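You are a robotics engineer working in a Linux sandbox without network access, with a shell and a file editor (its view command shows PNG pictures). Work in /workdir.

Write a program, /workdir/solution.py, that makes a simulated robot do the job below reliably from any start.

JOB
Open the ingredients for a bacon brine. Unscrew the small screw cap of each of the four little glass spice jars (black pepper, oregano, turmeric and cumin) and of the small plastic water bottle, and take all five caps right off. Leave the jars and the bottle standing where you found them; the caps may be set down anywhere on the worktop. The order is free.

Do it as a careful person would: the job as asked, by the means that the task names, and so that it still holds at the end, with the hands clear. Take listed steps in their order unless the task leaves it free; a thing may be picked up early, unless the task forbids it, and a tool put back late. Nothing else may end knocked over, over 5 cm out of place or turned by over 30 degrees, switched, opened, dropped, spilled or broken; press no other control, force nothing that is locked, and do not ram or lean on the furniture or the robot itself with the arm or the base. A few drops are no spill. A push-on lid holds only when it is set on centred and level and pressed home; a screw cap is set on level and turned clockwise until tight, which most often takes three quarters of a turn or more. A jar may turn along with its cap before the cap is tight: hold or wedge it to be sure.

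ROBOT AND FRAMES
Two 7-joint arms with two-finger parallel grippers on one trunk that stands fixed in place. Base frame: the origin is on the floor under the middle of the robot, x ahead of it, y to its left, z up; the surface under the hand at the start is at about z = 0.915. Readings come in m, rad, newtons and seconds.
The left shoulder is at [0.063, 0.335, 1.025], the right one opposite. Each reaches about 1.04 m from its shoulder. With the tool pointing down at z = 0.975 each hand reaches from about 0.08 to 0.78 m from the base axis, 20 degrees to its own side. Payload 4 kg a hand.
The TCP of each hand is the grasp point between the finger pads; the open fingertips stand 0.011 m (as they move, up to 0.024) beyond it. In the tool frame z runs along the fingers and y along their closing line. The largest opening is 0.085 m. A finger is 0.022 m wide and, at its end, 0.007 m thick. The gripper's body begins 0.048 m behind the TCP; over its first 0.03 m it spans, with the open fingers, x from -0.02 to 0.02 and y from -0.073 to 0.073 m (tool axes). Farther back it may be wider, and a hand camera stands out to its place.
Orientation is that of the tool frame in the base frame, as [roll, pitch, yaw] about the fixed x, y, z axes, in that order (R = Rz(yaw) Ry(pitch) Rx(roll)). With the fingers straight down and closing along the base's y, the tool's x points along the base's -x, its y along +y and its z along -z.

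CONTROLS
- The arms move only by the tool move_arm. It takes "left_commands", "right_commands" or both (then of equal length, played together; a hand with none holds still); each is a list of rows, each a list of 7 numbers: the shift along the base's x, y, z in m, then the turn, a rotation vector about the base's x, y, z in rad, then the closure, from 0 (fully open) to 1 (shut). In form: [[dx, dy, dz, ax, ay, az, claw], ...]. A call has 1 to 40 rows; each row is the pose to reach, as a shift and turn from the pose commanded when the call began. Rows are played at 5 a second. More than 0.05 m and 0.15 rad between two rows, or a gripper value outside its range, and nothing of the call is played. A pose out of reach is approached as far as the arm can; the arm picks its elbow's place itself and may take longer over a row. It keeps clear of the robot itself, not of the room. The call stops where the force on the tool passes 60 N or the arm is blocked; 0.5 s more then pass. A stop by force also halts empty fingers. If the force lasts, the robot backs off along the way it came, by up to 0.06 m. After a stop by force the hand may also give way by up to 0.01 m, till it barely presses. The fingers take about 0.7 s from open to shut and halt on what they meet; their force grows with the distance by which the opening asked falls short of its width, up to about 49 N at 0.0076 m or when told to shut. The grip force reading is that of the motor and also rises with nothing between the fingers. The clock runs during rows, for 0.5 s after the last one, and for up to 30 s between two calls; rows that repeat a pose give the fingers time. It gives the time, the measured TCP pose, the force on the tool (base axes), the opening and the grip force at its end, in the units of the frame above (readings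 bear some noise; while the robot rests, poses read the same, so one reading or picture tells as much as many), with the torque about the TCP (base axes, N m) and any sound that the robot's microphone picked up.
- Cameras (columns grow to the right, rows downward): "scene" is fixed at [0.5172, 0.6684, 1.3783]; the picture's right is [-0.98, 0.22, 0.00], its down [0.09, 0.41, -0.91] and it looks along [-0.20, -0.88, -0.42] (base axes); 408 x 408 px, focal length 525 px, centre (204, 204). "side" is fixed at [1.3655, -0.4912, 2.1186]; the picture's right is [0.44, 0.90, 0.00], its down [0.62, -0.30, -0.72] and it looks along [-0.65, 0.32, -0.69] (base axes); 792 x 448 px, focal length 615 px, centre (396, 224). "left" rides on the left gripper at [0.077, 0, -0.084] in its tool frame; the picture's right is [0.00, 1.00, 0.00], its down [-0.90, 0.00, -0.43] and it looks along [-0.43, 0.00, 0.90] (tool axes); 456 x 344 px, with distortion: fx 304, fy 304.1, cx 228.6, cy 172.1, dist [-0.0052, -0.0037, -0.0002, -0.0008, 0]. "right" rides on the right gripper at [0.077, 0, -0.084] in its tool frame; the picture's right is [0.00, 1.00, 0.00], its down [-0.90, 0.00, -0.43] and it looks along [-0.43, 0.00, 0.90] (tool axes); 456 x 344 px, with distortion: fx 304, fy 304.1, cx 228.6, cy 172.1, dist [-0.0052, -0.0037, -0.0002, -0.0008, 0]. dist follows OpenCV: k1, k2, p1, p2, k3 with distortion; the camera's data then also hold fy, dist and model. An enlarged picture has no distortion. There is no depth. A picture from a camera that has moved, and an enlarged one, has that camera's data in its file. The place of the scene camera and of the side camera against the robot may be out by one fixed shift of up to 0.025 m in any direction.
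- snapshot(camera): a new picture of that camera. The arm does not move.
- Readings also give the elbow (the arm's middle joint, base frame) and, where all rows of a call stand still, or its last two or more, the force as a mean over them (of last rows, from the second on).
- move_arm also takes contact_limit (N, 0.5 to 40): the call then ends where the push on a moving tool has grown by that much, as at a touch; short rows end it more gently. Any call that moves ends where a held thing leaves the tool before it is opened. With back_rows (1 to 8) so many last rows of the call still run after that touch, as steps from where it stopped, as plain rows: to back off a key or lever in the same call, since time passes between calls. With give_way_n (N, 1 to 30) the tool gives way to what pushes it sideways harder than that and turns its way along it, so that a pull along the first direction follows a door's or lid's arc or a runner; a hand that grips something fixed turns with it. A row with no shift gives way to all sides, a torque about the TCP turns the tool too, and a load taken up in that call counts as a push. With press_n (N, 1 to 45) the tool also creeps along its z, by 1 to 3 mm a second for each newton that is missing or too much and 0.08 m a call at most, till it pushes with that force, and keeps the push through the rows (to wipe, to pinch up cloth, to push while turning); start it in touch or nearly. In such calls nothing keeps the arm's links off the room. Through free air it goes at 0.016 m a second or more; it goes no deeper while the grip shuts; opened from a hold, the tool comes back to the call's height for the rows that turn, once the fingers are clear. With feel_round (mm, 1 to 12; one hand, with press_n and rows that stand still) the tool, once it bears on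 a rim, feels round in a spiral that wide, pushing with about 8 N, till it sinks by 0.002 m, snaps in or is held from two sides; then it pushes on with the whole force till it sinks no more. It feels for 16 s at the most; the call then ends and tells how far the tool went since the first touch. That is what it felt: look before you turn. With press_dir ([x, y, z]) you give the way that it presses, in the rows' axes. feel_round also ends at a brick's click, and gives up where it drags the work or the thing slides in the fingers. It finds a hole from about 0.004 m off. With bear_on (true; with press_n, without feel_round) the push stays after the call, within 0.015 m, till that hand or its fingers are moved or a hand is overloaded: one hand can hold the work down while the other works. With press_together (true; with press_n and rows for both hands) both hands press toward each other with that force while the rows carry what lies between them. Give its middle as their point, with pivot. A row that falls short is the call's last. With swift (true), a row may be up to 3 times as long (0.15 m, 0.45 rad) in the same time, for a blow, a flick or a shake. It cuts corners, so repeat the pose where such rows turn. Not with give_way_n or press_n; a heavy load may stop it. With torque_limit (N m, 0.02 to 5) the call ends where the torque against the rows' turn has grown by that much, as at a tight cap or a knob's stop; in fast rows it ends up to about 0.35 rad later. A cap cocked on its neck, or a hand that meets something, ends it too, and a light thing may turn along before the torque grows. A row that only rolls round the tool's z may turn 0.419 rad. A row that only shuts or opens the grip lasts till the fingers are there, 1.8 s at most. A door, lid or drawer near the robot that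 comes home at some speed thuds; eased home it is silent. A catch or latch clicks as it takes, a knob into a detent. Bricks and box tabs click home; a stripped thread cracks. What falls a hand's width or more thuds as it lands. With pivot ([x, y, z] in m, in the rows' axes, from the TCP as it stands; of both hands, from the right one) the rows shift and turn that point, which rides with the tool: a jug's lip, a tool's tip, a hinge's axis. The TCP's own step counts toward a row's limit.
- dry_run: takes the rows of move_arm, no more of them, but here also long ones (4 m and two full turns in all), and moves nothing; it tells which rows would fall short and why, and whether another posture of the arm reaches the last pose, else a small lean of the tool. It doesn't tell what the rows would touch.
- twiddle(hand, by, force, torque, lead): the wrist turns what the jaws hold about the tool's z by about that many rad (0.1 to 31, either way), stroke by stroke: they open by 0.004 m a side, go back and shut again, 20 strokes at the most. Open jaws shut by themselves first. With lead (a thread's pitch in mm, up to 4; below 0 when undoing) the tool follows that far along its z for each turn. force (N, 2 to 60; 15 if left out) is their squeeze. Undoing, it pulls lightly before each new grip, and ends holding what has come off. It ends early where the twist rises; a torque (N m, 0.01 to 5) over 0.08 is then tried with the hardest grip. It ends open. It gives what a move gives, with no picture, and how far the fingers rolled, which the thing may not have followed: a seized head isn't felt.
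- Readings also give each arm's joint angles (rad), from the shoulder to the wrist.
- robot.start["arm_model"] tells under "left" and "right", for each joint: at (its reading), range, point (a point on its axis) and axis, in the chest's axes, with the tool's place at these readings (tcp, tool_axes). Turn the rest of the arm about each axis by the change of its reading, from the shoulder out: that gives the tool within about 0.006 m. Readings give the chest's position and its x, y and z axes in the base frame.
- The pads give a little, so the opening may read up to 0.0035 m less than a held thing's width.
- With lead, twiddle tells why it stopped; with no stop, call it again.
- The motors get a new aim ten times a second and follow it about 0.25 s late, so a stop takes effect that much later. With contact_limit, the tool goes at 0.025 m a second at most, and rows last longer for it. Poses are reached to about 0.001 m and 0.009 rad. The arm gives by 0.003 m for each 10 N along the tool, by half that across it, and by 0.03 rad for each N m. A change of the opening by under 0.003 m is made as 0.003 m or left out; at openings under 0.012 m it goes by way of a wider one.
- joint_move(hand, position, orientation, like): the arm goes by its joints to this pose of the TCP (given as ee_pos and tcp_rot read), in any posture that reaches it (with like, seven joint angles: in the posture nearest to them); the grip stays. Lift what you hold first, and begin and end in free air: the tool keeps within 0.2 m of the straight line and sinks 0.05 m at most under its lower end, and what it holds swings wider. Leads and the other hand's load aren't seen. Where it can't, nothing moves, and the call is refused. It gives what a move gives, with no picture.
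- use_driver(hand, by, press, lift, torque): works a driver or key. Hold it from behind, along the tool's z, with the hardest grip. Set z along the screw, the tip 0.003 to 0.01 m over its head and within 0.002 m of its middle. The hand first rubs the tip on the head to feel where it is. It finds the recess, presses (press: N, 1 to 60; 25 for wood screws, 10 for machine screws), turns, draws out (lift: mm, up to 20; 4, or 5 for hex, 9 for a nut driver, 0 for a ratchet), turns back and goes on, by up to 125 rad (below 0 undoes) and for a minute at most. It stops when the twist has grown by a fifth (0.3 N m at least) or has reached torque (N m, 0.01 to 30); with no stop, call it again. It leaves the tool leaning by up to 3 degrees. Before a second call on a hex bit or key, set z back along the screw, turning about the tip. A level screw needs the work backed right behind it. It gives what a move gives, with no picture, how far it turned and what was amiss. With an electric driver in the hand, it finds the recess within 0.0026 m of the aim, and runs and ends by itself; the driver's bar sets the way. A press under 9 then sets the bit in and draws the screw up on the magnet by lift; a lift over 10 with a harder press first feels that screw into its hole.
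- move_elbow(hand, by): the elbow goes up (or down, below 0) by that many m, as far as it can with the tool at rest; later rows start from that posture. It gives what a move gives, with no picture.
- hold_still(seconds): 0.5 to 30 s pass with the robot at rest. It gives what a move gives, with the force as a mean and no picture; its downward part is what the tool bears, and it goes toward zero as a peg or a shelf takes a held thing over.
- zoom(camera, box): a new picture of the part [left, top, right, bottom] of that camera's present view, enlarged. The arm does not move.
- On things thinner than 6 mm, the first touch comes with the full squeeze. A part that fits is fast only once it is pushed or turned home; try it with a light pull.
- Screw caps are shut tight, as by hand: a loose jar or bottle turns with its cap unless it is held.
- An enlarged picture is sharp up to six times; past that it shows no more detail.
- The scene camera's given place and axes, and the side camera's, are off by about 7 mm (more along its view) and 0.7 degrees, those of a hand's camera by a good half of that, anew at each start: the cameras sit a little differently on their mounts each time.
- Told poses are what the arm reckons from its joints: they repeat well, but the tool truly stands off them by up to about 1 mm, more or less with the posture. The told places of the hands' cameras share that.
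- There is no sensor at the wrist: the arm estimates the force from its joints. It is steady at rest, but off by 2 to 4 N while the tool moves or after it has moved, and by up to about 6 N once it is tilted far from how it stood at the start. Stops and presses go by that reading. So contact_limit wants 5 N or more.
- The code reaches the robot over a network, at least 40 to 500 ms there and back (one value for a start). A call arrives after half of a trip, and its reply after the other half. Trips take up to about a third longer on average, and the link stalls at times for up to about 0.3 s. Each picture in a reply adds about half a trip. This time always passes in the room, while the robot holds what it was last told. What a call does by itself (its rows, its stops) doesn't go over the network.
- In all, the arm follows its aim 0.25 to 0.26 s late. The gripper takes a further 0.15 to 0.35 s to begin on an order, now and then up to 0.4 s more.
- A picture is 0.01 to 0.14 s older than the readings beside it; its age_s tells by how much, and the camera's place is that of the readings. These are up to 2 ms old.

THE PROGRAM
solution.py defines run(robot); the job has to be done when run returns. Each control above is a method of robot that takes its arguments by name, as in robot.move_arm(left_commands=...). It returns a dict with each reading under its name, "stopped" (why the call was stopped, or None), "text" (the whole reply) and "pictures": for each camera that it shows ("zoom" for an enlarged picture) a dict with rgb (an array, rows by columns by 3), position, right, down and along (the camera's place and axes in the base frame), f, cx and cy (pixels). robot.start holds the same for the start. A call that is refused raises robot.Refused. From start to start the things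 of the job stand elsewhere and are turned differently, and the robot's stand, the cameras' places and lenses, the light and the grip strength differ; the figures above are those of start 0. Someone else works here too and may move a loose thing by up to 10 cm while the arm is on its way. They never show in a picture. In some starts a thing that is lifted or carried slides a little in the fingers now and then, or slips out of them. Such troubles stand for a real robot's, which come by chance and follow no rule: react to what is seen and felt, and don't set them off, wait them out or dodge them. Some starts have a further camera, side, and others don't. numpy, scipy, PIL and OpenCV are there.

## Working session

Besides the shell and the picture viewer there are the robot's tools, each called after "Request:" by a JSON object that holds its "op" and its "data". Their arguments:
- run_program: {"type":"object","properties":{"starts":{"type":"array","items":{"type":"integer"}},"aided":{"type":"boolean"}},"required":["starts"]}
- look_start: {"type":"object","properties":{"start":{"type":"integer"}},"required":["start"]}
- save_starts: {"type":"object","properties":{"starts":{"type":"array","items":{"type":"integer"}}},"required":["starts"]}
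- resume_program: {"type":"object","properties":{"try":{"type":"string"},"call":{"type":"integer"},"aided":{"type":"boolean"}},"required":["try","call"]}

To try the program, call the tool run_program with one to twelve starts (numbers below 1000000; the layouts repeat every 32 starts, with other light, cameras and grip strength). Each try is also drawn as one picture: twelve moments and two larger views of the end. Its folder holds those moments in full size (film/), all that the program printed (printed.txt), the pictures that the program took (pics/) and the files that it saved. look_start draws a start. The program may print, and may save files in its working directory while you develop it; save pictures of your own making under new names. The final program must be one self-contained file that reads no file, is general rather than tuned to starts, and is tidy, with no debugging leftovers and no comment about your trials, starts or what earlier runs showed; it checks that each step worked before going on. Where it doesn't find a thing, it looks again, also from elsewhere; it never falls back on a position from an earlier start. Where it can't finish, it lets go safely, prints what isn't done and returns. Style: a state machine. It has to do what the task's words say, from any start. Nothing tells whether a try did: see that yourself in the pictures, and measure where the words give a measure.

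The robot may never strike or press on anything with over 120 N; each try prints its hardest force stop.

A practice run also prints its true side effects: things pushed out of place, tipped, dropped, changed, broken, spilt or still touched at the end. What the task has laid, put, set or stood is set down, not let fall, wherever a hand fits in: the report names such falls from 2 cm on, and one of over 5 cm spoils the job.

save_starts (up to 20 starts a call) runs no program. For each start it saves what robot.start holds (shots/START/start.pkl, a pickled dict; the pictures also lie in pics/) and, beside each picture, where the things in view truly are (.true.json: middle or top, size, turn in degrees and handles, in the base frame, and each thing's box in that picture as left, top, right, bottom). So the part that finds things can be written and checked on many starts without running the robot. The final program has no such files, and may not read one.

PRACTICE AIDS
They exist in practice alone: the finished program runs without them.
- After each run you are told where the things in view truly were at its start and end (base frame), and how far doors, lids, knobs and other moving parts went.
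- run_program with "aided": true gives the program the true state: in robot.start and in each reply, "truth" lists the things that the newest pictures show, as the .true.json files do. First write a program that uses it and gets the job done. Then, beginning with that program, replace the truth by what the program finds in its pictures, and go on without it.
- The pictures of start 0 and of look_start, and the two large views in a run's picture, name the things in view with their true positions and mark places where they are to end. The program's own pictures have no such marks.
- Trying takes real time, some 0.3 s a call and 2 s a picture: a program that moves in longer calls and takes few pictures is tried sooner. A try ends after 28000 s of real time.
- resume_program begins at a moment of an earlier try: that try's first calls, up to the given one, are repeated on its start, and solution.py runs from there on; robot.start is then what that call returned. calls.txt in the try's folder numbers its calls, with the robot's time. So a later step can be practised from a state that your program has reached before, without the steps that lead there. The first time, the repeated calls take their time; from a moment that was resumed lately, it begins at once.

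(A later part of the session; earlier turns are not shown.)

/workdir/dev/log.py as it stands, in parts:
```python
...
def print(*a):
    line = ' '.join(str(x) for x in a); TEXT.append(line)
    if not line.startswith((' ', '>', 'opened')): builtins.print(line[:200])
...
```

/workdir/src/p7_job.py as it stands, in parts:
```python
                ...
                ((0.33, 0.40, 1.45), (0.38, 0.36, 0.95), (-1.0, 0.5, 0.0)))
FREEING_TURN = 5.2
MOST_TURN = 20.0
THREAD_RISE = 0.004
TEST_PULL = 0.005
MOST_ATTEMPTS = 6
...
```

```bash
cd /workdir && cat src/p4_plan.py src/p5_plan2.py
```

```text
# ---------------------------------------------------------------- planning

ROLL_STEP = np.radians(10)
ROLLS = ROLL_STEP * np.arange(36)
LEANS = (0.0, -0.22, 0.22, -0.44, 0.44, -0.66, 0.66)
CRUISE_Z = 1.21
STANDOFF = 0.022
LOOK_RISE = 0.04
CARRY_RISE = 0.032
HOLD_SLACK = 0.02
CAP_SLACK = 0.012
LEAST_GAP = 0.006
ROUTE_GAP = 0.03
FAIR_SCORE = 2.3
GOOD_SCORE = 3.2


@dataclass
class Plan:
    """How one container is opened: who holds it and from where, and how the other hand turns the cap."""
    thing: Thing
    holder: str
    grip: Grip
    approach: float
    branch: int
    lean: float
    stroke: tuple
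    score: float

    @property
    def turner(self):
        return OTHER[self.holder]

    @property
    def key(self):
        return self.thing.name, self.holder, self.approach

    def hold_poses(self):
        return hold_poses(self.thing, self.grip, self.approach)

    def cap_pose(self, roll, rise=0.0):
        return cap_pose(self.thing.kind, self.thing.place, roll, self.lean, rise)


def hold_opening(kind):
    return min(kind.width + HOLD_SLACK, FULL_OPEN)


def hold_poses(thing, grip, approach):
    """The holder's way: cruising, just above the container, beside it and round it."""
    ahead = heading(approach)
    tool = frame(ahead * np.cos(grip.tilt) - UP * np.sin(grip.tilt), -UP if grip.camera_below else UP)
    around = thing.place - grip.setback * ahead + grip.height * UP
    beside = around - STANDOFF * ahead
    above = beside + (thing.kind.cap_top + 0.04 - grip.height) * UP
    cruising = beside + (max(CRUISE_Z, above[2] + 0.03) - beside[2]) * UP
    return [(point, tool) for point in (cruising, above, beside, around)]


def cap_pose(kind, place, roll, lean, rise=0.0):
    """The turning hand on a cap, with its fingertips just short of the cap's lower edge."""
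    tool = facing_down(roll, lean)
    return place + (kind.cap_foot + 0.0015 + rise) * UP - fingertip(kind.cap_width) * tool[:, 2], tool


@lru_cache(maxsize=None)
def hand_to_hand(kind, grip, lean):
    """The gap between the two hands for each roll, counted from the holder's approach."""
    thing = Thing(kind, "", np.zeros(3))
    holder = Solid(hand_body(hold_poses(thing, grip, 0.0)[-1], kind.width))
    half = [holder.gap(hand_body(cap_pose(kind, thing.place, roll, lean), kind.cap_width + CAP_SLACK))
            for roll in ROLLS[:len(ROLLS) // 2 + 1]]
    return np.array(half + half[-2:0:-1])


def roll_gaps(arm, room, kind, place, lean):
    """The turning hand's gap to the room for each roll; below 0 where the arm can't take it."""
    poses = [cap_pose(kind, place, roll, lean, rise) for rise in (0.0, LOOK_RISE) for roll in ROLLS]
    joints, spare = arm.inverse(poses)
    usable = ((spare[:, 0] > 0) & (np.abs(joints[:, 0, 6]) < 2.4)).reshape(2, -1).all(0)
    return np.array([room.gap(hand_body(pose, kind.cap_width + CAP_SLACK)) if good else -1.0
                     for pose, good in zip(poses, usable)])


def best_stroke(gaps):
    """The worth of the best run of neighbouring rolls, and its first and last roll."""
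    best, least = (-np.inf, None), gaps
    for steps in range(1, 11):
        least = np.minimum(least, np.roll(gaps, -steps))
        first = int(least.argmax())
        worth = min(least[first], 0.016) / 0.016 + 0.8 * np.sqrt(steps / 10)
        if steps >= 3 and least[first] >= LEAST_GAP and worth > best[0]:
            best = worth, (ROLLS[first], ROLLS[first] + steps * ROLL_STEP)
    return best


def holds(arm, room, thing):
    """The ways in which an arm can hold a container: grip, index of the approach, wrist branch and worth."""
    ways = list(product(thing.kind.grips, range(len(ROLLS))))
    joints, spare = arm.inverse([pose for grip, index in ways for pose in hold_poses(thing, grip, ROLLS[index])])
    joints, spare = joints.reshape(len(ways), -1, 2, 7), spare.reshape(len(ways), -1, 2).min(1)
    spare[np.abs(np.diff(joints, axis=1)).max(axis=(1, 3)) > 1.0] = -1.0
    found = []
    for (grip, index), postures, left in zip(ways, joints, spare):
        branch = int(left.argmax())
        if left[branch] > 0:
            gap = min(room.gap(arm_body(arm, posture, hold_opening(thing.kind))) for posture in postures[2:, branch])
            if gap >= LEAST_GAP:
                found.append((grip, index, branch, 1.5 * min(gap, 0.025) / 0.025 + 2.0 * min(left[branch], 0.35)))
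    return found


def cruise_over(arm, pose):
    """A pose over the given one and over all containers, leant toward the shoulder as far as reach asks."""
    point = pose[0] + max(CRUISE_Z - pose[0][2], 0.02) * UP
    hinge = unit(np.cross(UP, arm.points[1] - point))
    options = [(point, turn(hinge * lean) @ pose[1]) for lean in (0.0, 0.12, 0.24, 0.36, 0.5, 0.65)]
    return max(options, key=lambda option: min(path_room(arm, blend(pose, option, 4)), 0.12))


def path_room(arm, poses):
    """The least room to the joint limits along poses with the wrist bent down; below 0 if the joints jump."""
    joints, spare = arm.inverse(poses)
    return spare[:, 0].min() if np.abs(np.diff(joints[:, 0], axis=0)).max() < 1.0 else -1.0


def arms_fit(arms, room, plan):
    """Whether the turning arm clears the holding arm and the room on its way down and all through its stroke."""
    kind, holder, turner = plan.thing.kind, arms[plan.holder], arms[plan.turner]
    holding = Solid(arm_body(holder, holder.inverse(plan.hold_poses()[-1:])[0][0, plan.branch], kind.width))

    def least_gap(poses):
        bodies = (arm_body(turner, posture, kind.cap_width + CAP_SLACK) for posture in turner.inverse(poses)[0][:, 0])
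        return min(min(room.gap(body), holding.gap(body)) for body in bodies)

    poses = [plan.cap_pose(roll, rise) for roll in np.linspace(*plan.stroke, 3) for rise in (0.0, 0.02, LOOK_RISE)]
    way_in = blend(poses[-1], cruise_over(turner, poses[-1]), 3)
    return least_gap(poses + way_in) >= LEAST_GAP - 0.001 and least_gap(way_in[-1:]) > 0.02


def plan_openings(arms, worktop, things, thing):
    """Yields the ways to open a container where it stands, the best first."""
    room = Room(worktop, [other for other in things if other is not thing])
    plans = []
    for holder in HANDS:
        ways = holds(arms[holder], room, thing)
        for lean in LEANS if ways else ():
            gaps = roll_gaps(arms[OTHER[holder]], room, thing.kind, thing.place, lean)
            for grip, index, branch, hold_worth in ways if gaps.max() > 0 else ():
                worth, stroke = best_stroke(np.minimum(gaps, np.roll(hand_to_hand(thing.kind, grip, lean), index)))
                if stroke:
                    score = hold_worth + worth - 1.2 * abs(lean)
                    plans.append(Plan(thing, holder, grip, ROLLS[index], branch, lean, stroke, score))
    plans.sort(key=lambda plan: -plan.score)
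    return (plan for plan in plans if arms_fit(arms, room, plan))


def spots_round(place, distances, count):
    return [place + distance * heading(angle) for distance in distances
            for angle in np.arange(count) * 2 * np.pi / count]


def plan_carry(arms, worktop, things, thing, goal):
    """The hand, roll and lean with which to shift a container by its top; None if there are none."""
    room = Room(worktop, [other for other in things if other is not thing])
    track = np.linspace(thing.place, goal, 8)
    if room.gap(np.column_stack([track[1:] + 0.05 * UP, np.full(7, thing.kind.width / 2)])) < LEAST_GAP:
        return None
    options = []
    for hand, lean in product(HANDS, LEANS):
        gaps = np.min([roll_gaps(arms[hand], room, thing.kind, place, lean) for place in track[[0, 3, 7]]], axis=0)
        gaps = np.minimum(gaps, np.minimum(np.roll(gaps, 1), np.roll(gaps, -1)) + 0.02)
        if gaps.max() >= LEAST_GAP:
            options.append((min(gaps.max(), 0.02) / 0.02 - abs(lean), hand, ROLLS[gaps.argmax()], lean))
    return max(options)[1:] if options else None


def plan_work_place(arms, worktop, things, thing):
    """A near place where a hemmed-in container can be opened well; None if there is none."""
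    others = [other for other in things if other is not thing]
    room, found = Room(worktop, others), []
    for distance in (0.03, 0.055, 0.08, 0.12):
        spots = [spot for spot in spots_round(thing.place, [distance], 12)
                 if worktop.to_rim(spot[None])[0] > thing.kind.width / 2 + 0.02]
        spots.sort(key=lambda spot: -room.gap(np.array([[*(spot + 0.1 * UP), 0.0]])))
        for spot in spots[:6]:
            plan = next(plan_openings(arms, worktop, others, Thing(thing.kind, thing.colour, spot)), None)
            if plan and plan_carry(arms, worktop, things, thing, spot):
                found.append((plan.score - 8.0 * distance, len(found), spot))
                if plan.score >= GOOD_SCORE:
                    return spot
    return max(found)[2] if found else None


def plan_set_down(arms, worktop, things, plan, roll, holding):
    """Yields free spots for the cap, the best first: the turner's poses over and on the spot, and the spot."""
    kind, arm, place = plan.thing.kind, arms[plan.turner], plan.thing.place
    room = Room(worktop, things)
    beside = Room(worktop, [other for other in things if other is not plan.thing])
    leaving = Solid(np.vstack([hand_body(pose, hold_opening(kind)) for pose in plan.hold_poses()[1:3]]))
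    shut = [other.place for other in things if not (other.opened or other.loose_cap or other is plan.thing)]
    options = []
    for spot in spots_round(place, (0.075, 0.10, 0.13, 0.16, 0.2, 0.25), 18):
        ball, to_rim = np.array([[*(spot + 0.03 * UP), kind.cap_width / 2]]), worktop.to_rim(spot[None])[0]
        if to_rim > 0.055 and min(room.gap(ball), leaving.gap(ball)) > 0.015:
            nearest = min([np.linalg.norm(spot - other) for other in shut], default=1.0)
            worth = 10.0 * min(nearest, 0.16) + 12.0 * min(to_rim, 0.12) - 8.0 * np.linalg.norm(spot - place)
            options += [(worth - 0.25 * abs(swing), spot, roll + swing)
                        for swing in (0.0, 0.4, -0.4, 0.8, -0.8, 1.3, -1.3)]
    options.sort(key=lambda option: -option[0])
    lifted = plan.cap_pose(roll, CARRY_RISE)
    for margin in (0.014, LEAST_GAP):
        for _, spot, end_roll in options:
            down = cap_pose(kind, spot - kind.cap_foot * UP, end_roll, plan.lean)
            over = cap_pose(kind, spot, end_roll, plan.lean, CARRY_RISE)
            opened = hand_body(down, kind.cap_width + CAP_SLACK)
            if min(room.gap(opened[opened[:, 2] > TABLE_Z + 0.008]), holding.gap(opened)) < margin:
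                continue
            across, sinking = blend(lifted, over, 6), blend(over, down, 4)
            if path_room(arm, [lifted] + across + sinking) <= 0:
                continue
            bodies = [arm_body(arm, posture, kind.cap_width + CAP_SLACK) for posture in
                      arm.inverse(across + sinking[:-1] + blend(over, cruise_over(arm, over), 2))[0][:, 0]]
            if min(min(beside.gap(body), holding.gap(body)) for body in bodies) >= margin:
                yield over, down, spot


def view_pose(eye, target, picture_down):
    """The tool pose that puts the hand's camera at eye, looking at target."""
    camera = frame(target - eye, picture_down) @ turn(-UP * np.pi / 2)
    tool = camera @ CAMERA_AXES.T
    return eye - tool @ CAMERA_PLACE, tool


def in_sight(eye, target, solids, room):
    """Whether nothing stands between eye and a cap at target."""
    ray = np.linspace(eye, target - 0.03 * unit(target - eye), 32)
    ray = np.column_stack([ray, np.full(len(ray), 0.014)])
    return all(body.gap(ray) > 0 for body in [*solids, room])


def plan_views(arm, posture, target, solids, room):
    """Yields postures from which a hand sees target past the solids, those near the given posture first."""
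    poses = []
    for distance, climb, bearing, spin in product((0.32, 0.4, 0.48), (0.7, 0.9, 1.1, 1.3), ROLLS[::3], ROLLS[::9]):
        eye = target + distance * (np.cos(climb) * heading(bearing) + np.sin(climb) * UP)
        pose = view_pose(eye, target, heading(bearing + spin))
        if pose[0][2] >= CRUISE_Z:
            poses.append(pose)
    joints, spare = arm.inverse(poses)
    for index in np.argsort(np.linalg.norm(joints[:, 0] - posture, axis=1)):
        if spare[index, 0] > 0.05:
            body, pose = arm_body(arm, joints[index, 0], FULL_OPEN), poses[index]
            if (min(solid.gap(body) for solid in [*solids, room]) > 0.04
                    and in_sight(pose[0] + pose[1] @ CAMERA_PLACE, target, solids, room)):
                yield joints[index, 0]


def rest_posture(arm, hand):
    """A posture high on the arm's own side, out of the other arm's way."""
    tool = frame(np.array([0.75, -0.1 * SIDE[hand], -0.65]), UP)
    return arm.inverse([(np.array([0.42, 0.42 * SIDE[hand], 1.36]), tool)])[0][0, 0]


def plan_route(arm, start, goal, rest, opening, obstacles, barred):
    """Postures through which an arm's joints can go to goal, not first to a barred one; None if none is clear."""
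    def gap(posture):
        body = arm_body(arm, posture, opening)
        return min(obstacle.gap(body) for obstacle in obstacles)

    def is_clear(here, there):
        leg = np.linspace(here, there, int(np.abs(there - here).max() / 0.12) + 2)
        points = arm.forward(leg)[0]
        line = points[-1] - points[0]
        along = np.clip((points - points[0]) @ line / max(line @ line, 1e-9), 0, 1)
        if (np.linalg.norm(points - points[0] - np.outer(along, line), axis=1).max() > 0.17
                or points[:, 2].min() < min(points[0, 2], points[-1, 2]) - 0.035):
            return False
        needed = np.minimum(ROUTE_GAP, np.linspace(gap(here), gap(there), len(leg)) - 0.004)
        return all(gap(posture) >= least for posture, least in zip(leg[1:-1], needed[1:-1]))

    if gap(goal) < 0.012:
        return None
    raised = np.array([0.0, -0.3, 0.0, -0.1, 0.0, 0.0, 0.0])
    stops = [rest, start + raised, goal + raised]
    for (here, there), share, lift, wrist in product(((start, goal), (start, rest), (rest, goal)),
                                                     (0.33, 0.67), (0.0, 1.0), (0.8, -0.8)):
        stop = here + (there - here) * share + lift * raised
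        if stop[5] * wrist > -0.4:
            stop[5] = wrist * max(stop[5] / wrist, 1.0)
            stops.append(stop)
    stops = [start, goal] + [stop for stop in stops if abs(stop[5]) > 0.6 and gap(stop) >= ROUTE_GAP]
    queue, reached = [(0.0, 0.0, [0])], set()
    while queue:
        _, cost, path = heappop(queue)
        here = stops[path[-1]]
        if path[-1] in reached or (len(path) > 1 and not is_clear(stops[path[-2]], here)):
            continue
        if here is goal:
            return [stops[index] for index in path[1:]]
        reached.add(path[-1])
        for index, there in enumerate(stops):
            if index not in reached and (len(path) > 1 or all(np.abs(there - bar).max() > 0.02 for bar in barred)):
                total = cost + np.abs(there - here).max() + 0.5
                heappush(queue, (total + np.abs(goal - there).max(), total, path + [index]))
    return None
```

```bash
cd /workdir && awk '/#31[5-9] |#3[2-5][0-9] /' runs/012_start323/log.txt | cut -c1-150; grep -n "plan" runs/012_start323/log.txt | cut -c1-220
```

```text
    #316 630s move_ r n1 [0.3787, 0.1691, 1.0478] F [-2.2, -0.1, 0.5] Mz 0.12 w 0.0551 0.1 q [1.05, 0.72, 0.14, 0.8, -0.1, 1.62, 0.1] EXTRA ['head pan
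    #317 631s move_ r n5 [0.3789, 0.1691, 1.0236] F [-1.9, 0.9, -0.5] Mz 0.06 w 0.0551 0.1 q [1.07, 0.72, 0.18, 0.88, -0.12, 1.55, 0.12] EXTRA ['head 
    #318 632s move_ r n1 [0.379, 0.169, 1.0239] F [-1.9, 0.9, -0.6] Mz 0.07 w 0.0551 0.0 q [1.07, 0.72, 0.18, 0.88, -0.12, 1.55, 0.12] EXTRA ['head pa
    #319 633s move_ r n1 [0.3792, 0.1689, 1.0241] F [-1.3, 0.4, -0.2] Mz 0.04 w 0.0384 53.1 q [1.07, 0.72, 0.18, 0.88, -0.12, 1.55, 0.12] EXTRA ['head
    #320 636s move_ r n8 [0.3789, 0.1691, 1.0248] F [0.3, -0.9, -1.2] Mz 0.18 w 0.0384 53.2 q [0.98, 0.72, -0.05, 0.87, 0.03, 1.55, 1.07] EXTRA ['head
    #321 637s move_ r n1 [0.3789, 0.1691, 1.0247] F [0.0, -0.7, -1.6] Mz 0.19 w 0.0513 0.1 q [0.98, 0.72, -0.05, 0.87, 0.03, 1.55, 1.08] EXTRA ['head 
    #322 639s move_ r n8 [0.3792, 0.1692, 1.0257] F [-1.2, 0.0, 1.2] Mz 0.19 w 0.0513 0.1 q [1.06, 0.72, 0.14, 0.87, -0.1, 1.55, 0.1] EXTRA ['head pan
    #323 641s move_ r n1 [0.3792, 0.1688, 1.0253] F [-1.9, -0.3, 0.0] Mz 0.14 w 0.0391 52.6 q [1.06, 0.72, 0.14, 0.87, -0.1, 1.55, 0.1] EXTRA ['head p
    #324 643s move_ r n8 [0.379, 0.1689, 1.026] F [-1.7, 0.3, 0.1] Mz 0.05 w 0.0391 52.0 q [0.98, 0.72, -0.05, 0.86, 0.04, 1.56, 1.07] EXTRA ['head pa
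    #325 644s move_ r n1 [0.3789, 0.1689, 1.0259] F [-1.9, 0.5, -0.1] Mz 0.06 w 0.0509 0.0 q [0.98, 0.72, -0.05, 0.86, 0.04, 1.56, 1.08] EXTRA ['head 
    #326 647s move_ r n8 [0.3788, 0.1689, 1.0258] F [-2.7, -0.2, -0.9] Mz 0.04 w 0.0509 0.1 q [1.06, 0.72, 0.15, 0.87, -0.09, 1.55, 0.1] EXTRA ['head 
    #327 648s move_ r n1 [0.3791, 0.1688, 1.0261] F [-2.6, 1.1, 0.8] Mz 0.04 w 0.0388 53.3 q [1.06, 0.72, 0.15, 0.87, -0.1, 1.56, 0.1] EXTRA ['head pa
    #328 650s move_ r n8 [0.3792, 0.1687, 1.0266] F [0.0, -0.6, 0.1] Mz -0.03 w 0.0388 52.5 q [0.98, 0.72, -0.06, 0.86, 0.04, 1.56, 1.08] EXTRA ['head
    #329 651s move_ r n1 [0.3791, 0.1687, 1.0265] F [-0.2, -0.6, -0.2] Mz -0.02 w 0.0509 0.1 q [0.98, 0.72, -0.06, 0.86, 0.04, 1.56, 1.08] EXTRA ['hea
    #330 654s move_ r n8 [0.3792, 0.1694, 1.0264] F [-1.7, 0.4, -1.1] Mz 0.21 w 0.0509 0.0 q [1.07, 0.72, 0.18, 0.86, -0.12, 1.56, 0.12] EXTRA ['head 
    #331 655s move_ r n1 [0.3794, 0.1692, 1.0264] F [-1.6, 0.6, -0.6] Mz 0.2 w 0.0384 51.4 q [1.07, 0.72, 0.18, 0.86, -0.12, 1.56, 0.12] EXTRA ['head 
    #332 658s move_ r n8 [0.3788, 0.1694, 1.0274] F [-2.0, -0.1, -0.2] Mz -0.01 w 0.0384 51.4 q [0.98, 0.73, -0.05, 0.85, 0.04, 1.57, 1.08] EXTRA ['he
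    #333 659s move_ r n1 [0.3789, 0.1695, 1.0276] F [-2.1, 0.5, -1.3] Mz 0.04 w 0.0513 0.1 q [0.98, 0.73, -0.05, 0.85, 0.04, 1.57, 1.08] EXTRA ['head 
    #334 661s move_ r n8 [0.3791, 0.1687, 1.0277] F [-3.0, -1.8, -1.0] Mz 0.07 w 0.0513 0.1 q [1.06, 0.72, 0.14, 0.86, -0.1, 1.56, 0.1] EXTRA ['head p
    #335 664s move_ r n1 [0.3795, 0.1693, 1.027] F [-1.1, -0.8, 0.1] Mz 0.07 w 0.0391 52.4 q [1.06, 0.72, 0.14, 0.86, -0.1, 1.57, 0.1] EXTRA ['head pa
    #336 666s move_ r n8 [0.3793, 0.1694, 1.0294] F [-1.9, 2.1, -0.3] Mz 0.08 w 0.0388 49.5 q [0.98, 0.73, -0.05, 0.85, 0.04, 1.57, 1.07] EXTRA ['head
    #337 668s move_ r n3 [0.3788, 0.1693, 1.0325] F [-1.9, 0.1, -1.2] Mz 0.09 w 0.0388 50.5 q [0.98, 0.72, -0.05, 0.84, 0.04, 1.58, 1.07] EXTRA ['head
    #338 669s move_ r n2 [0.379, 0.1695, 1.0271] F [-2.3, 0.6, -2.7] Mz 0.12 w 0.0388 50.4 q [0.98, 0.73, -0.06, 0.86, 0.04, 1.56, 1.07] EXTRA ['head 
    #339 670s move_ r n1 [0.3789, 0.1695, 1.0284] F [-1.8, 2.2, -1.2] Mz 0.13 w 0.0517 0.0 q [0.98, 0.73, -0.06, 0.85, 0.04, 1.56, 1.07] EXTRA ['head 
    #340 672s move_ r n8 [0.3787, 0.1695, 1.0277] F [-0.8, 1.4, -2.3] Mz 0.1 w 0.0517 0.0 q [1.07, 0.72, 0.18, 0.86, -0.11, 1.57, 0.11] EXTRA ['head p
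    #341 674s move_ r n1 [0.3796, 0.1693, 1.0279] F [-0.5, 1.2, -1.3] Mz 0.18 w 0.0388 52.1 q [1.07, 0.72, 0.18, 0.86, -0.12, 1.57, 0.11] EXTRA ['head
    #342 676s move_ r n8 [0.381, 0.1676, 1.0283] F [1.3, 1.5, -2.6] Mz -1.03 w 0.0388 51.0 q [0.98, 0.72, -0.05, 0.86, 0.04, 1.56, 1.04] EXTRA ['head 
    #343 677s move_ r n3 [0.3799, 0.1679, 1.0329] F [0.0, -0.6, -1.6] Mz 0.08 w 0.0388 50.5 q [0.98, 0.72, -0.06, 0.84, 0.04, 1.58, 1.08] EXTRA ['head
    #345 679s move_ r n3 [0.3787, 0.1695, 1.0558] F [-1.8, -1.7, -1.2] Mz -0.03 w 0.0388 51.2 q [0.98, 0.73, -0.06, 0.76, 0.04, 1.65, 1.08] EXTRA ['he
    #346 681s move_ r n6 [0.4013, 0.041, 1.0558] F [0.5, 2.5, -1.2] Mz 0.15 w 0.0388 50.6 q [0.9, 0.47, 0.13, 1.22, -0.06, 1.46, 0.52] EXTRA ['head pa
    #347 683s move_ r n6 [0.402, 0.0413, 0.9548] F [-1.5, 0.6, -1.4] Mz 0.1 w 0.0388 50.5 q [0.89, 0.53, 0.11, 1.44, -0.06, 1.17, 0.52] EXTRA ['head p
    #348 684s move_ r n4 [0.4015, 0.0412, 0.9397] F [-2.4, 1.0, 2.2] Mz 0.29 w 0.0388 50.8 q [0.89, 0.55, 0.1, 1.47, -0.06, 1.13, 0.52] EXTRA ['head p
    #349 685s move_ r n1 [0.4018, 0.0414, 0.9397] F [-4.5, 0.8, 6.3] Mz 0.29 w 0.0388 50.5 q [0.89, 0.55, 0.1, 1.46, -0.06, 1.13, 0.52] EXTRA ['head p
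    #350 687s move_ r n1 [0.4017, 0.0413, 0.9397] F [-2.6, 1.8, 1.2] Mz 0.26 w 0.0513 0.0 q [0.89, 0.55, 0.1, 1.46, -0.06, 1.13, 0.52] EXTRA ['head pa
    #351 689s move_ r n6 [0.4023, 0.0401, 1.0557] F [-2.1, 0.6, -0.6] Mz 0.13 w 0.0513 0.1 q [0.88, 0.47, 0.09, 1.21, -0.04, 1.46, 0.51] EXTRA ['head 
    #354 691s move_ r n1 [0.4021, 0.0403, 1.0554] F [-2.1, 0.6, -0.3] Mz 0.13 w 0.0513 0.0 q [0.88, 0.47, 0.09, 1.21, -0.04, 1.46, 0.51] EXTRA ['head 
    #355 693s move_ r n9 [0.4022, 0.0407, 1.2099] F [-2.4, 0.5, -1.1] Mz 0.05 w 0.0513 0.1 q [0.86, 0.43, 0.08, 0.79, -0.03, 1.81, 0.49] EXTRA ['head 
    #356 699s joint r n0 [0.4195, -0.42, 1.3601] F [-2.9, 0.9, -2.0] Mz -0.02 w 0.0513 0.0 q [-0.75, -0.27, 0.01, 1.41, -0.64, 1.41, 0.8] EXTRA ['head
    #357 700s move_ l n1 [0.3799, 0.1776, 0.9513] F [-2.1, 1.5, 1.4] Mz 0.2 w 0.0627 0.1 q [-0.41, 0.6, -0.02, 2.19, 2.08, -1.29, -0.34] EXTRA ['head 
    #358 704s move_ l n16 [0.3798, 0.1992, 1.2104] F [-0.7, 0.2, 1.6] Mz 0.06 w 0.0627 0.0 q [-0.44, 0.13, 0.0, 1.77, 2.13, -1.81, -1.07] EXTRA ['head
    #359 706s move_ l n1 [0.3799, 0.1993, 1.2099] F [-0.8, 0.3, 1.9] Mz 0.07 w 0.0627 0.1 q [-0.45, 0.14, 0.0, 1.78, 2.13, -1.81, -1.06] EXTRA ['head 
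25:   plan green-capped spice jar at [0.47, 0.08] left Grip(tilt=0.3, camera_below=False, height=0.042, setback=0.003) az 20 b1 lean 0.00 stroke [340. 420.] score 3.26
78:   plan yellow-capped spice jar at [0.43, 0.16] left Grip(tilt=0.42, camera_below=False, height=0.036, setback=0.008) az 270 b1 lean 0.00 stroke [ 60. 120.] score 3.67
109:   plan orange-capped spice jar at [0.37, -0.06] right Grip(tilt=0.3, camera_below=False, height=0.042, setback=0.003) az 90 b1 lean 0.00 stroke [230. 310.] score 3.55
163:   plan yellow-capped spice jar at [0.56, -0.12] left Grip(tilt=0.3, camera_below=False, height=0.042, setback=0.003) az 10 b1 lean 0.00 stroke [330. 410.] score 3.92
203:   plan yellow-capped water bottle at [0.5, -0.31] left Grip(tilt=0.3, camera_below=False, height=0.085, setback=0.008) az 280 b1 lean 0.00 stroke [230. 330.] score 4.00
251:   plan yellow-capped spice jar at [0.38, 0.17] left Grip(tilt=0.42, camera_below=False, height=0.036, setback=0.008) az 270 b1 lean 0.00 stroke [ 60. 120.] score 3.59
313:   plan yellow-capped spice jar at [0.56, -0.12] left Grip(tilt=0.3, camera_below=False, height=0.042, setback=0.003) az 10 b1 lean 0.00 stroke [330. 410.] score 3.92
```

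```bash
cd /workdir && cat > dev/t18.py <<'E'
import re,glob,numpy as np
rows=[]
for f in sorted(glob.glob('runs/0*/log.txt')):
    L=open(f).read().split('\n'); st=''; prev=None; seq=[]
    for l in L:
        if l.startswith('>'):
            if st=='unscrew' and seq: rows.append((f,seq))
            st=l.split()[1]; seq=[]
        m=re.match(r'\s+#(\d+) \d+s move_ (\w) n(\d+) \[(.*?)\] F \[(.*?)\] Mz (\S+) w (\S+) (\S+)',l)
        if m and st=='unscrew':
            seq.append((int(m[1]),int(m[3]),np.array(eval(m[4])),np.array(eval(m[5])),float(m[6]),float(m[7]),float(m[8])))
out=[];mz=[]
for f,s in rows:
    k=0
    for a,b in zip(s,s[1:]):
        if b[6]>30 and a[6]>30 and a[1]==1 and b[1]>1:
            k+=1; mz.append((abs(b[4]-a[4]),f[5:17],b[0],k))
        if a[6]>30 and b[6]>30 and a[1]>1 and b[1] in(3,4) and b[2][2]>a[2][2]:
            out.append((round((b[2][2]-a[2][2])*1000,1),round((b[2][2]-s[0][2][2])*1000,1),b[3][2],round(b[3][2]-a[3][2],1),f[5:17],b[0],k,b is s[-1]))
out.sort(); print(len(out))
for o in out[:25]+out[-4:]: print(o)
free=[o for o in out if o[-1]]
for i in range(4): print(np.percentile([o[i] for o in free],[0,1,50,99,100]))
mz.sort(reverse=True); print(len(mz), mz[:20])
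E
python3 dev/t18.py
```

```text
283
(np.float64(2.4), np.float64(6.8), np.float64(-1.5), np.float64(-3.7), '010_start211', 85, 8, False)
(np.float64(2.5), np.float64(7.6), np.float64(-1.2), np.float64(-2.5), '011_start309', 375, 10, False)
(np.float64(2.6), np.float64(6.6), np.float64(-2.0), np.float64(-2.9), '009_start118', 192, 4, False)
(np.float64(2.9), np.float64(6.5), np.float64(-0.2), np.float64(-4.1), '010_start228', 70, 4, False)
(np.float64(3.0), np.float64(6.9), np.float64(-2.2), np.float64(-2.0), '010_start211', 97, 10, False)
(np.float64(3.1), np.float64(6.8), np.float64(-2.5), np.float64(-1.9), '010_start211', 91, 9, False)
(np.float64(3.1), np.float64(7.5), np.float64(-0.9), np.float64(-2.7), '010_start208', 77, 5, False)
(np.float64(3.1), np.float64(8.4), np.float64(-1.2), np.float64(-0.9), '012_start323', 337, 5, False)
(np.float64(3.2), np.float64(7.7), np.float64(-2.0), np.float64(-3.4), '010_start208', 71, 4, False)
(np.float64(3.3), np.float64(6.8), np.float64(-0.4), np.float64(-1.4), '010_start228', 76, 5, True)
(np.float64(3.3), np.float64(7.1), np.float64(-2.7), np.float64(-2.5), '012_start320', 330, 4, True)
(np.float64(3.3), np.float64(7.7), np.float64(-1.8), np.float64(-2.6), '010_start200', 129, 3, True)
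(np.float64(3.3), np.float64(8.3), np.float64(-1.0), np.float64(-0.9), '010_start200', 282, 8, True)
(np.float64(3.4), np.float64(7.7), np.float64(-2.6), np.float64(-3.7), '010_start228', 196, 4, True)
(np.float64(3.5), np.float64(7.5), np.float64(-2.9), np.float64(-1.2), '009_start115', 86, 8, True)
(np.float64(3.6), np.float64(8.1), np.float64(-2.2), np.float64(-3.4), '011_start309', 381, 11, True)
(np.float64(3.7), np.float64(7.8), np.float64(-1.4), np.float64(-4.1), '010_start211', 103, 11, True)
(np.float64(3.8), np.float64(8.0), np.float64(-2.9), np.float64(-2.0), '010_start208', 303, 3, True)
(np.float64(3.9), np.float64(7.8), np.float64(-3.3), np.float64(-4.8), '009_start104', 344, 5, True)
(np.float64(3.9), np.float64(7.9), np.float64(-1.6), np.float64(-3.2), '010_start221', 71, 4, True)
(np.float64(4.0), np.float64(7.5), np.float64(-0.5), np.float64(-2.8), '009_start121', 138, 5, True)
(np.float64(4.0), np.float64(7.6), np.float64(-1.1), np.float64(-0.8), '009_start121', 223, 10, True)
(np.float64(4.0), np.float64(7.8), np.float64(-1.0), np.float64(-2.4), '009_start104', 203, 8, True)
(np.float64(4.0), np.float64(7.9), np.float64(-1.6), np.float64(-3.0), '007_start12/', 182, 4, True)
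(np.float64(4.0), np.float64(8.1), np.float64(-2.5), np.float64(-0.9), '006_start0/l', 368, 4, True)
(np.float64(5.5), np.float64(8.9), np.float64(0.0), np.float64(-1.0), '007_start12/', 397, 4, True)
(np.float64(5.6), np.float64(9.0), np.float64(0.8), np.float64(-0.5), '012_start322', 297, 4, True)
(np.float64(5.8), np.float64(8.7), np.float64(0.2), np.float64(-1.3), '012_start313', 153, 10, True)
(np.float64(6.0), np.float64(9.3), np.float64(-0.8), np.float64(-0.7), '007_start7/l', 162, 4, True)
[3.3   3.3   4.6   5.527 6.   ]
[6.8 7.5 8.6 9.3 9.5]
[-4.4   -3.435 -0.7    1.808  2.8  ]
[-6.5   -4.027 -1.1    1.327  1.6  ]
1267 [(1.21, '012_start323', 342, 6), (0.43000000000000005, '009_start124', 70, 1), (0.41000000000000003, '010_start221', 303, 2), (0.41000000000000003, '009_start121', 222, 10), (0.41, '011_start310', 216, 2), (0.38, '011_start308', 167, 3), (0.37, '012_start321', 173, 4), (0.37, '011_start307', 402, 4), (0.37, '010_start223', 65, 3), (0.36, '012_start318', 339, 1), (0.34, '011_start307', 65, 3), (0.33999999999999997, '011_start311', 66, 3), (0.33999999999999997, '009_start118', 257, 4), (0.33999999999999997, '009_start117', 145, 2), (0.33, '009_start121', 350, 1), (0.32, '009_start122', 119, 1), (0.32, '009_start122', 57, 1), (0.30000000000000004, '011_start311', 58, 1), (0.30000000000000004, '010_start219', 118, 1), (0.30000000000000004, '007_start1/l', 69, 4)]
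```

```bash
cd /workdir && cat dev/build.sh && sed -i 's/^TEST_PULL = 0.005/TEST_PULL = 0.009/' src/p7_job.py && dev/build.sh && sed -i 's/^FREEING_TURN = 5.2/FREEING_TURN = 2.0/' solution.py && grep -n "^FREEING_TURN\|^TEST_PULL" solution.py && python3 dev/logs.py 012_start320:83-90
```

```text
#!/bin/bash
cd /workdir; cat src/p*.py > dev/lib.py; cp dev/lib.py solution.py
[ "$1" = final ] || cat dev/log.py >> solution.py
python3 -c "import solution"
977:FREEING_TURN = 2.0
980:TEST_PULL = 0.009
012_start320 84 right [('spice', 'yellow', '', 0.89, [0.579, -0.136])]
012_start320 87 right [('spice', 'yellow', '', 0.32, [0.583, -0.132])]
012_start320 89 right []
```

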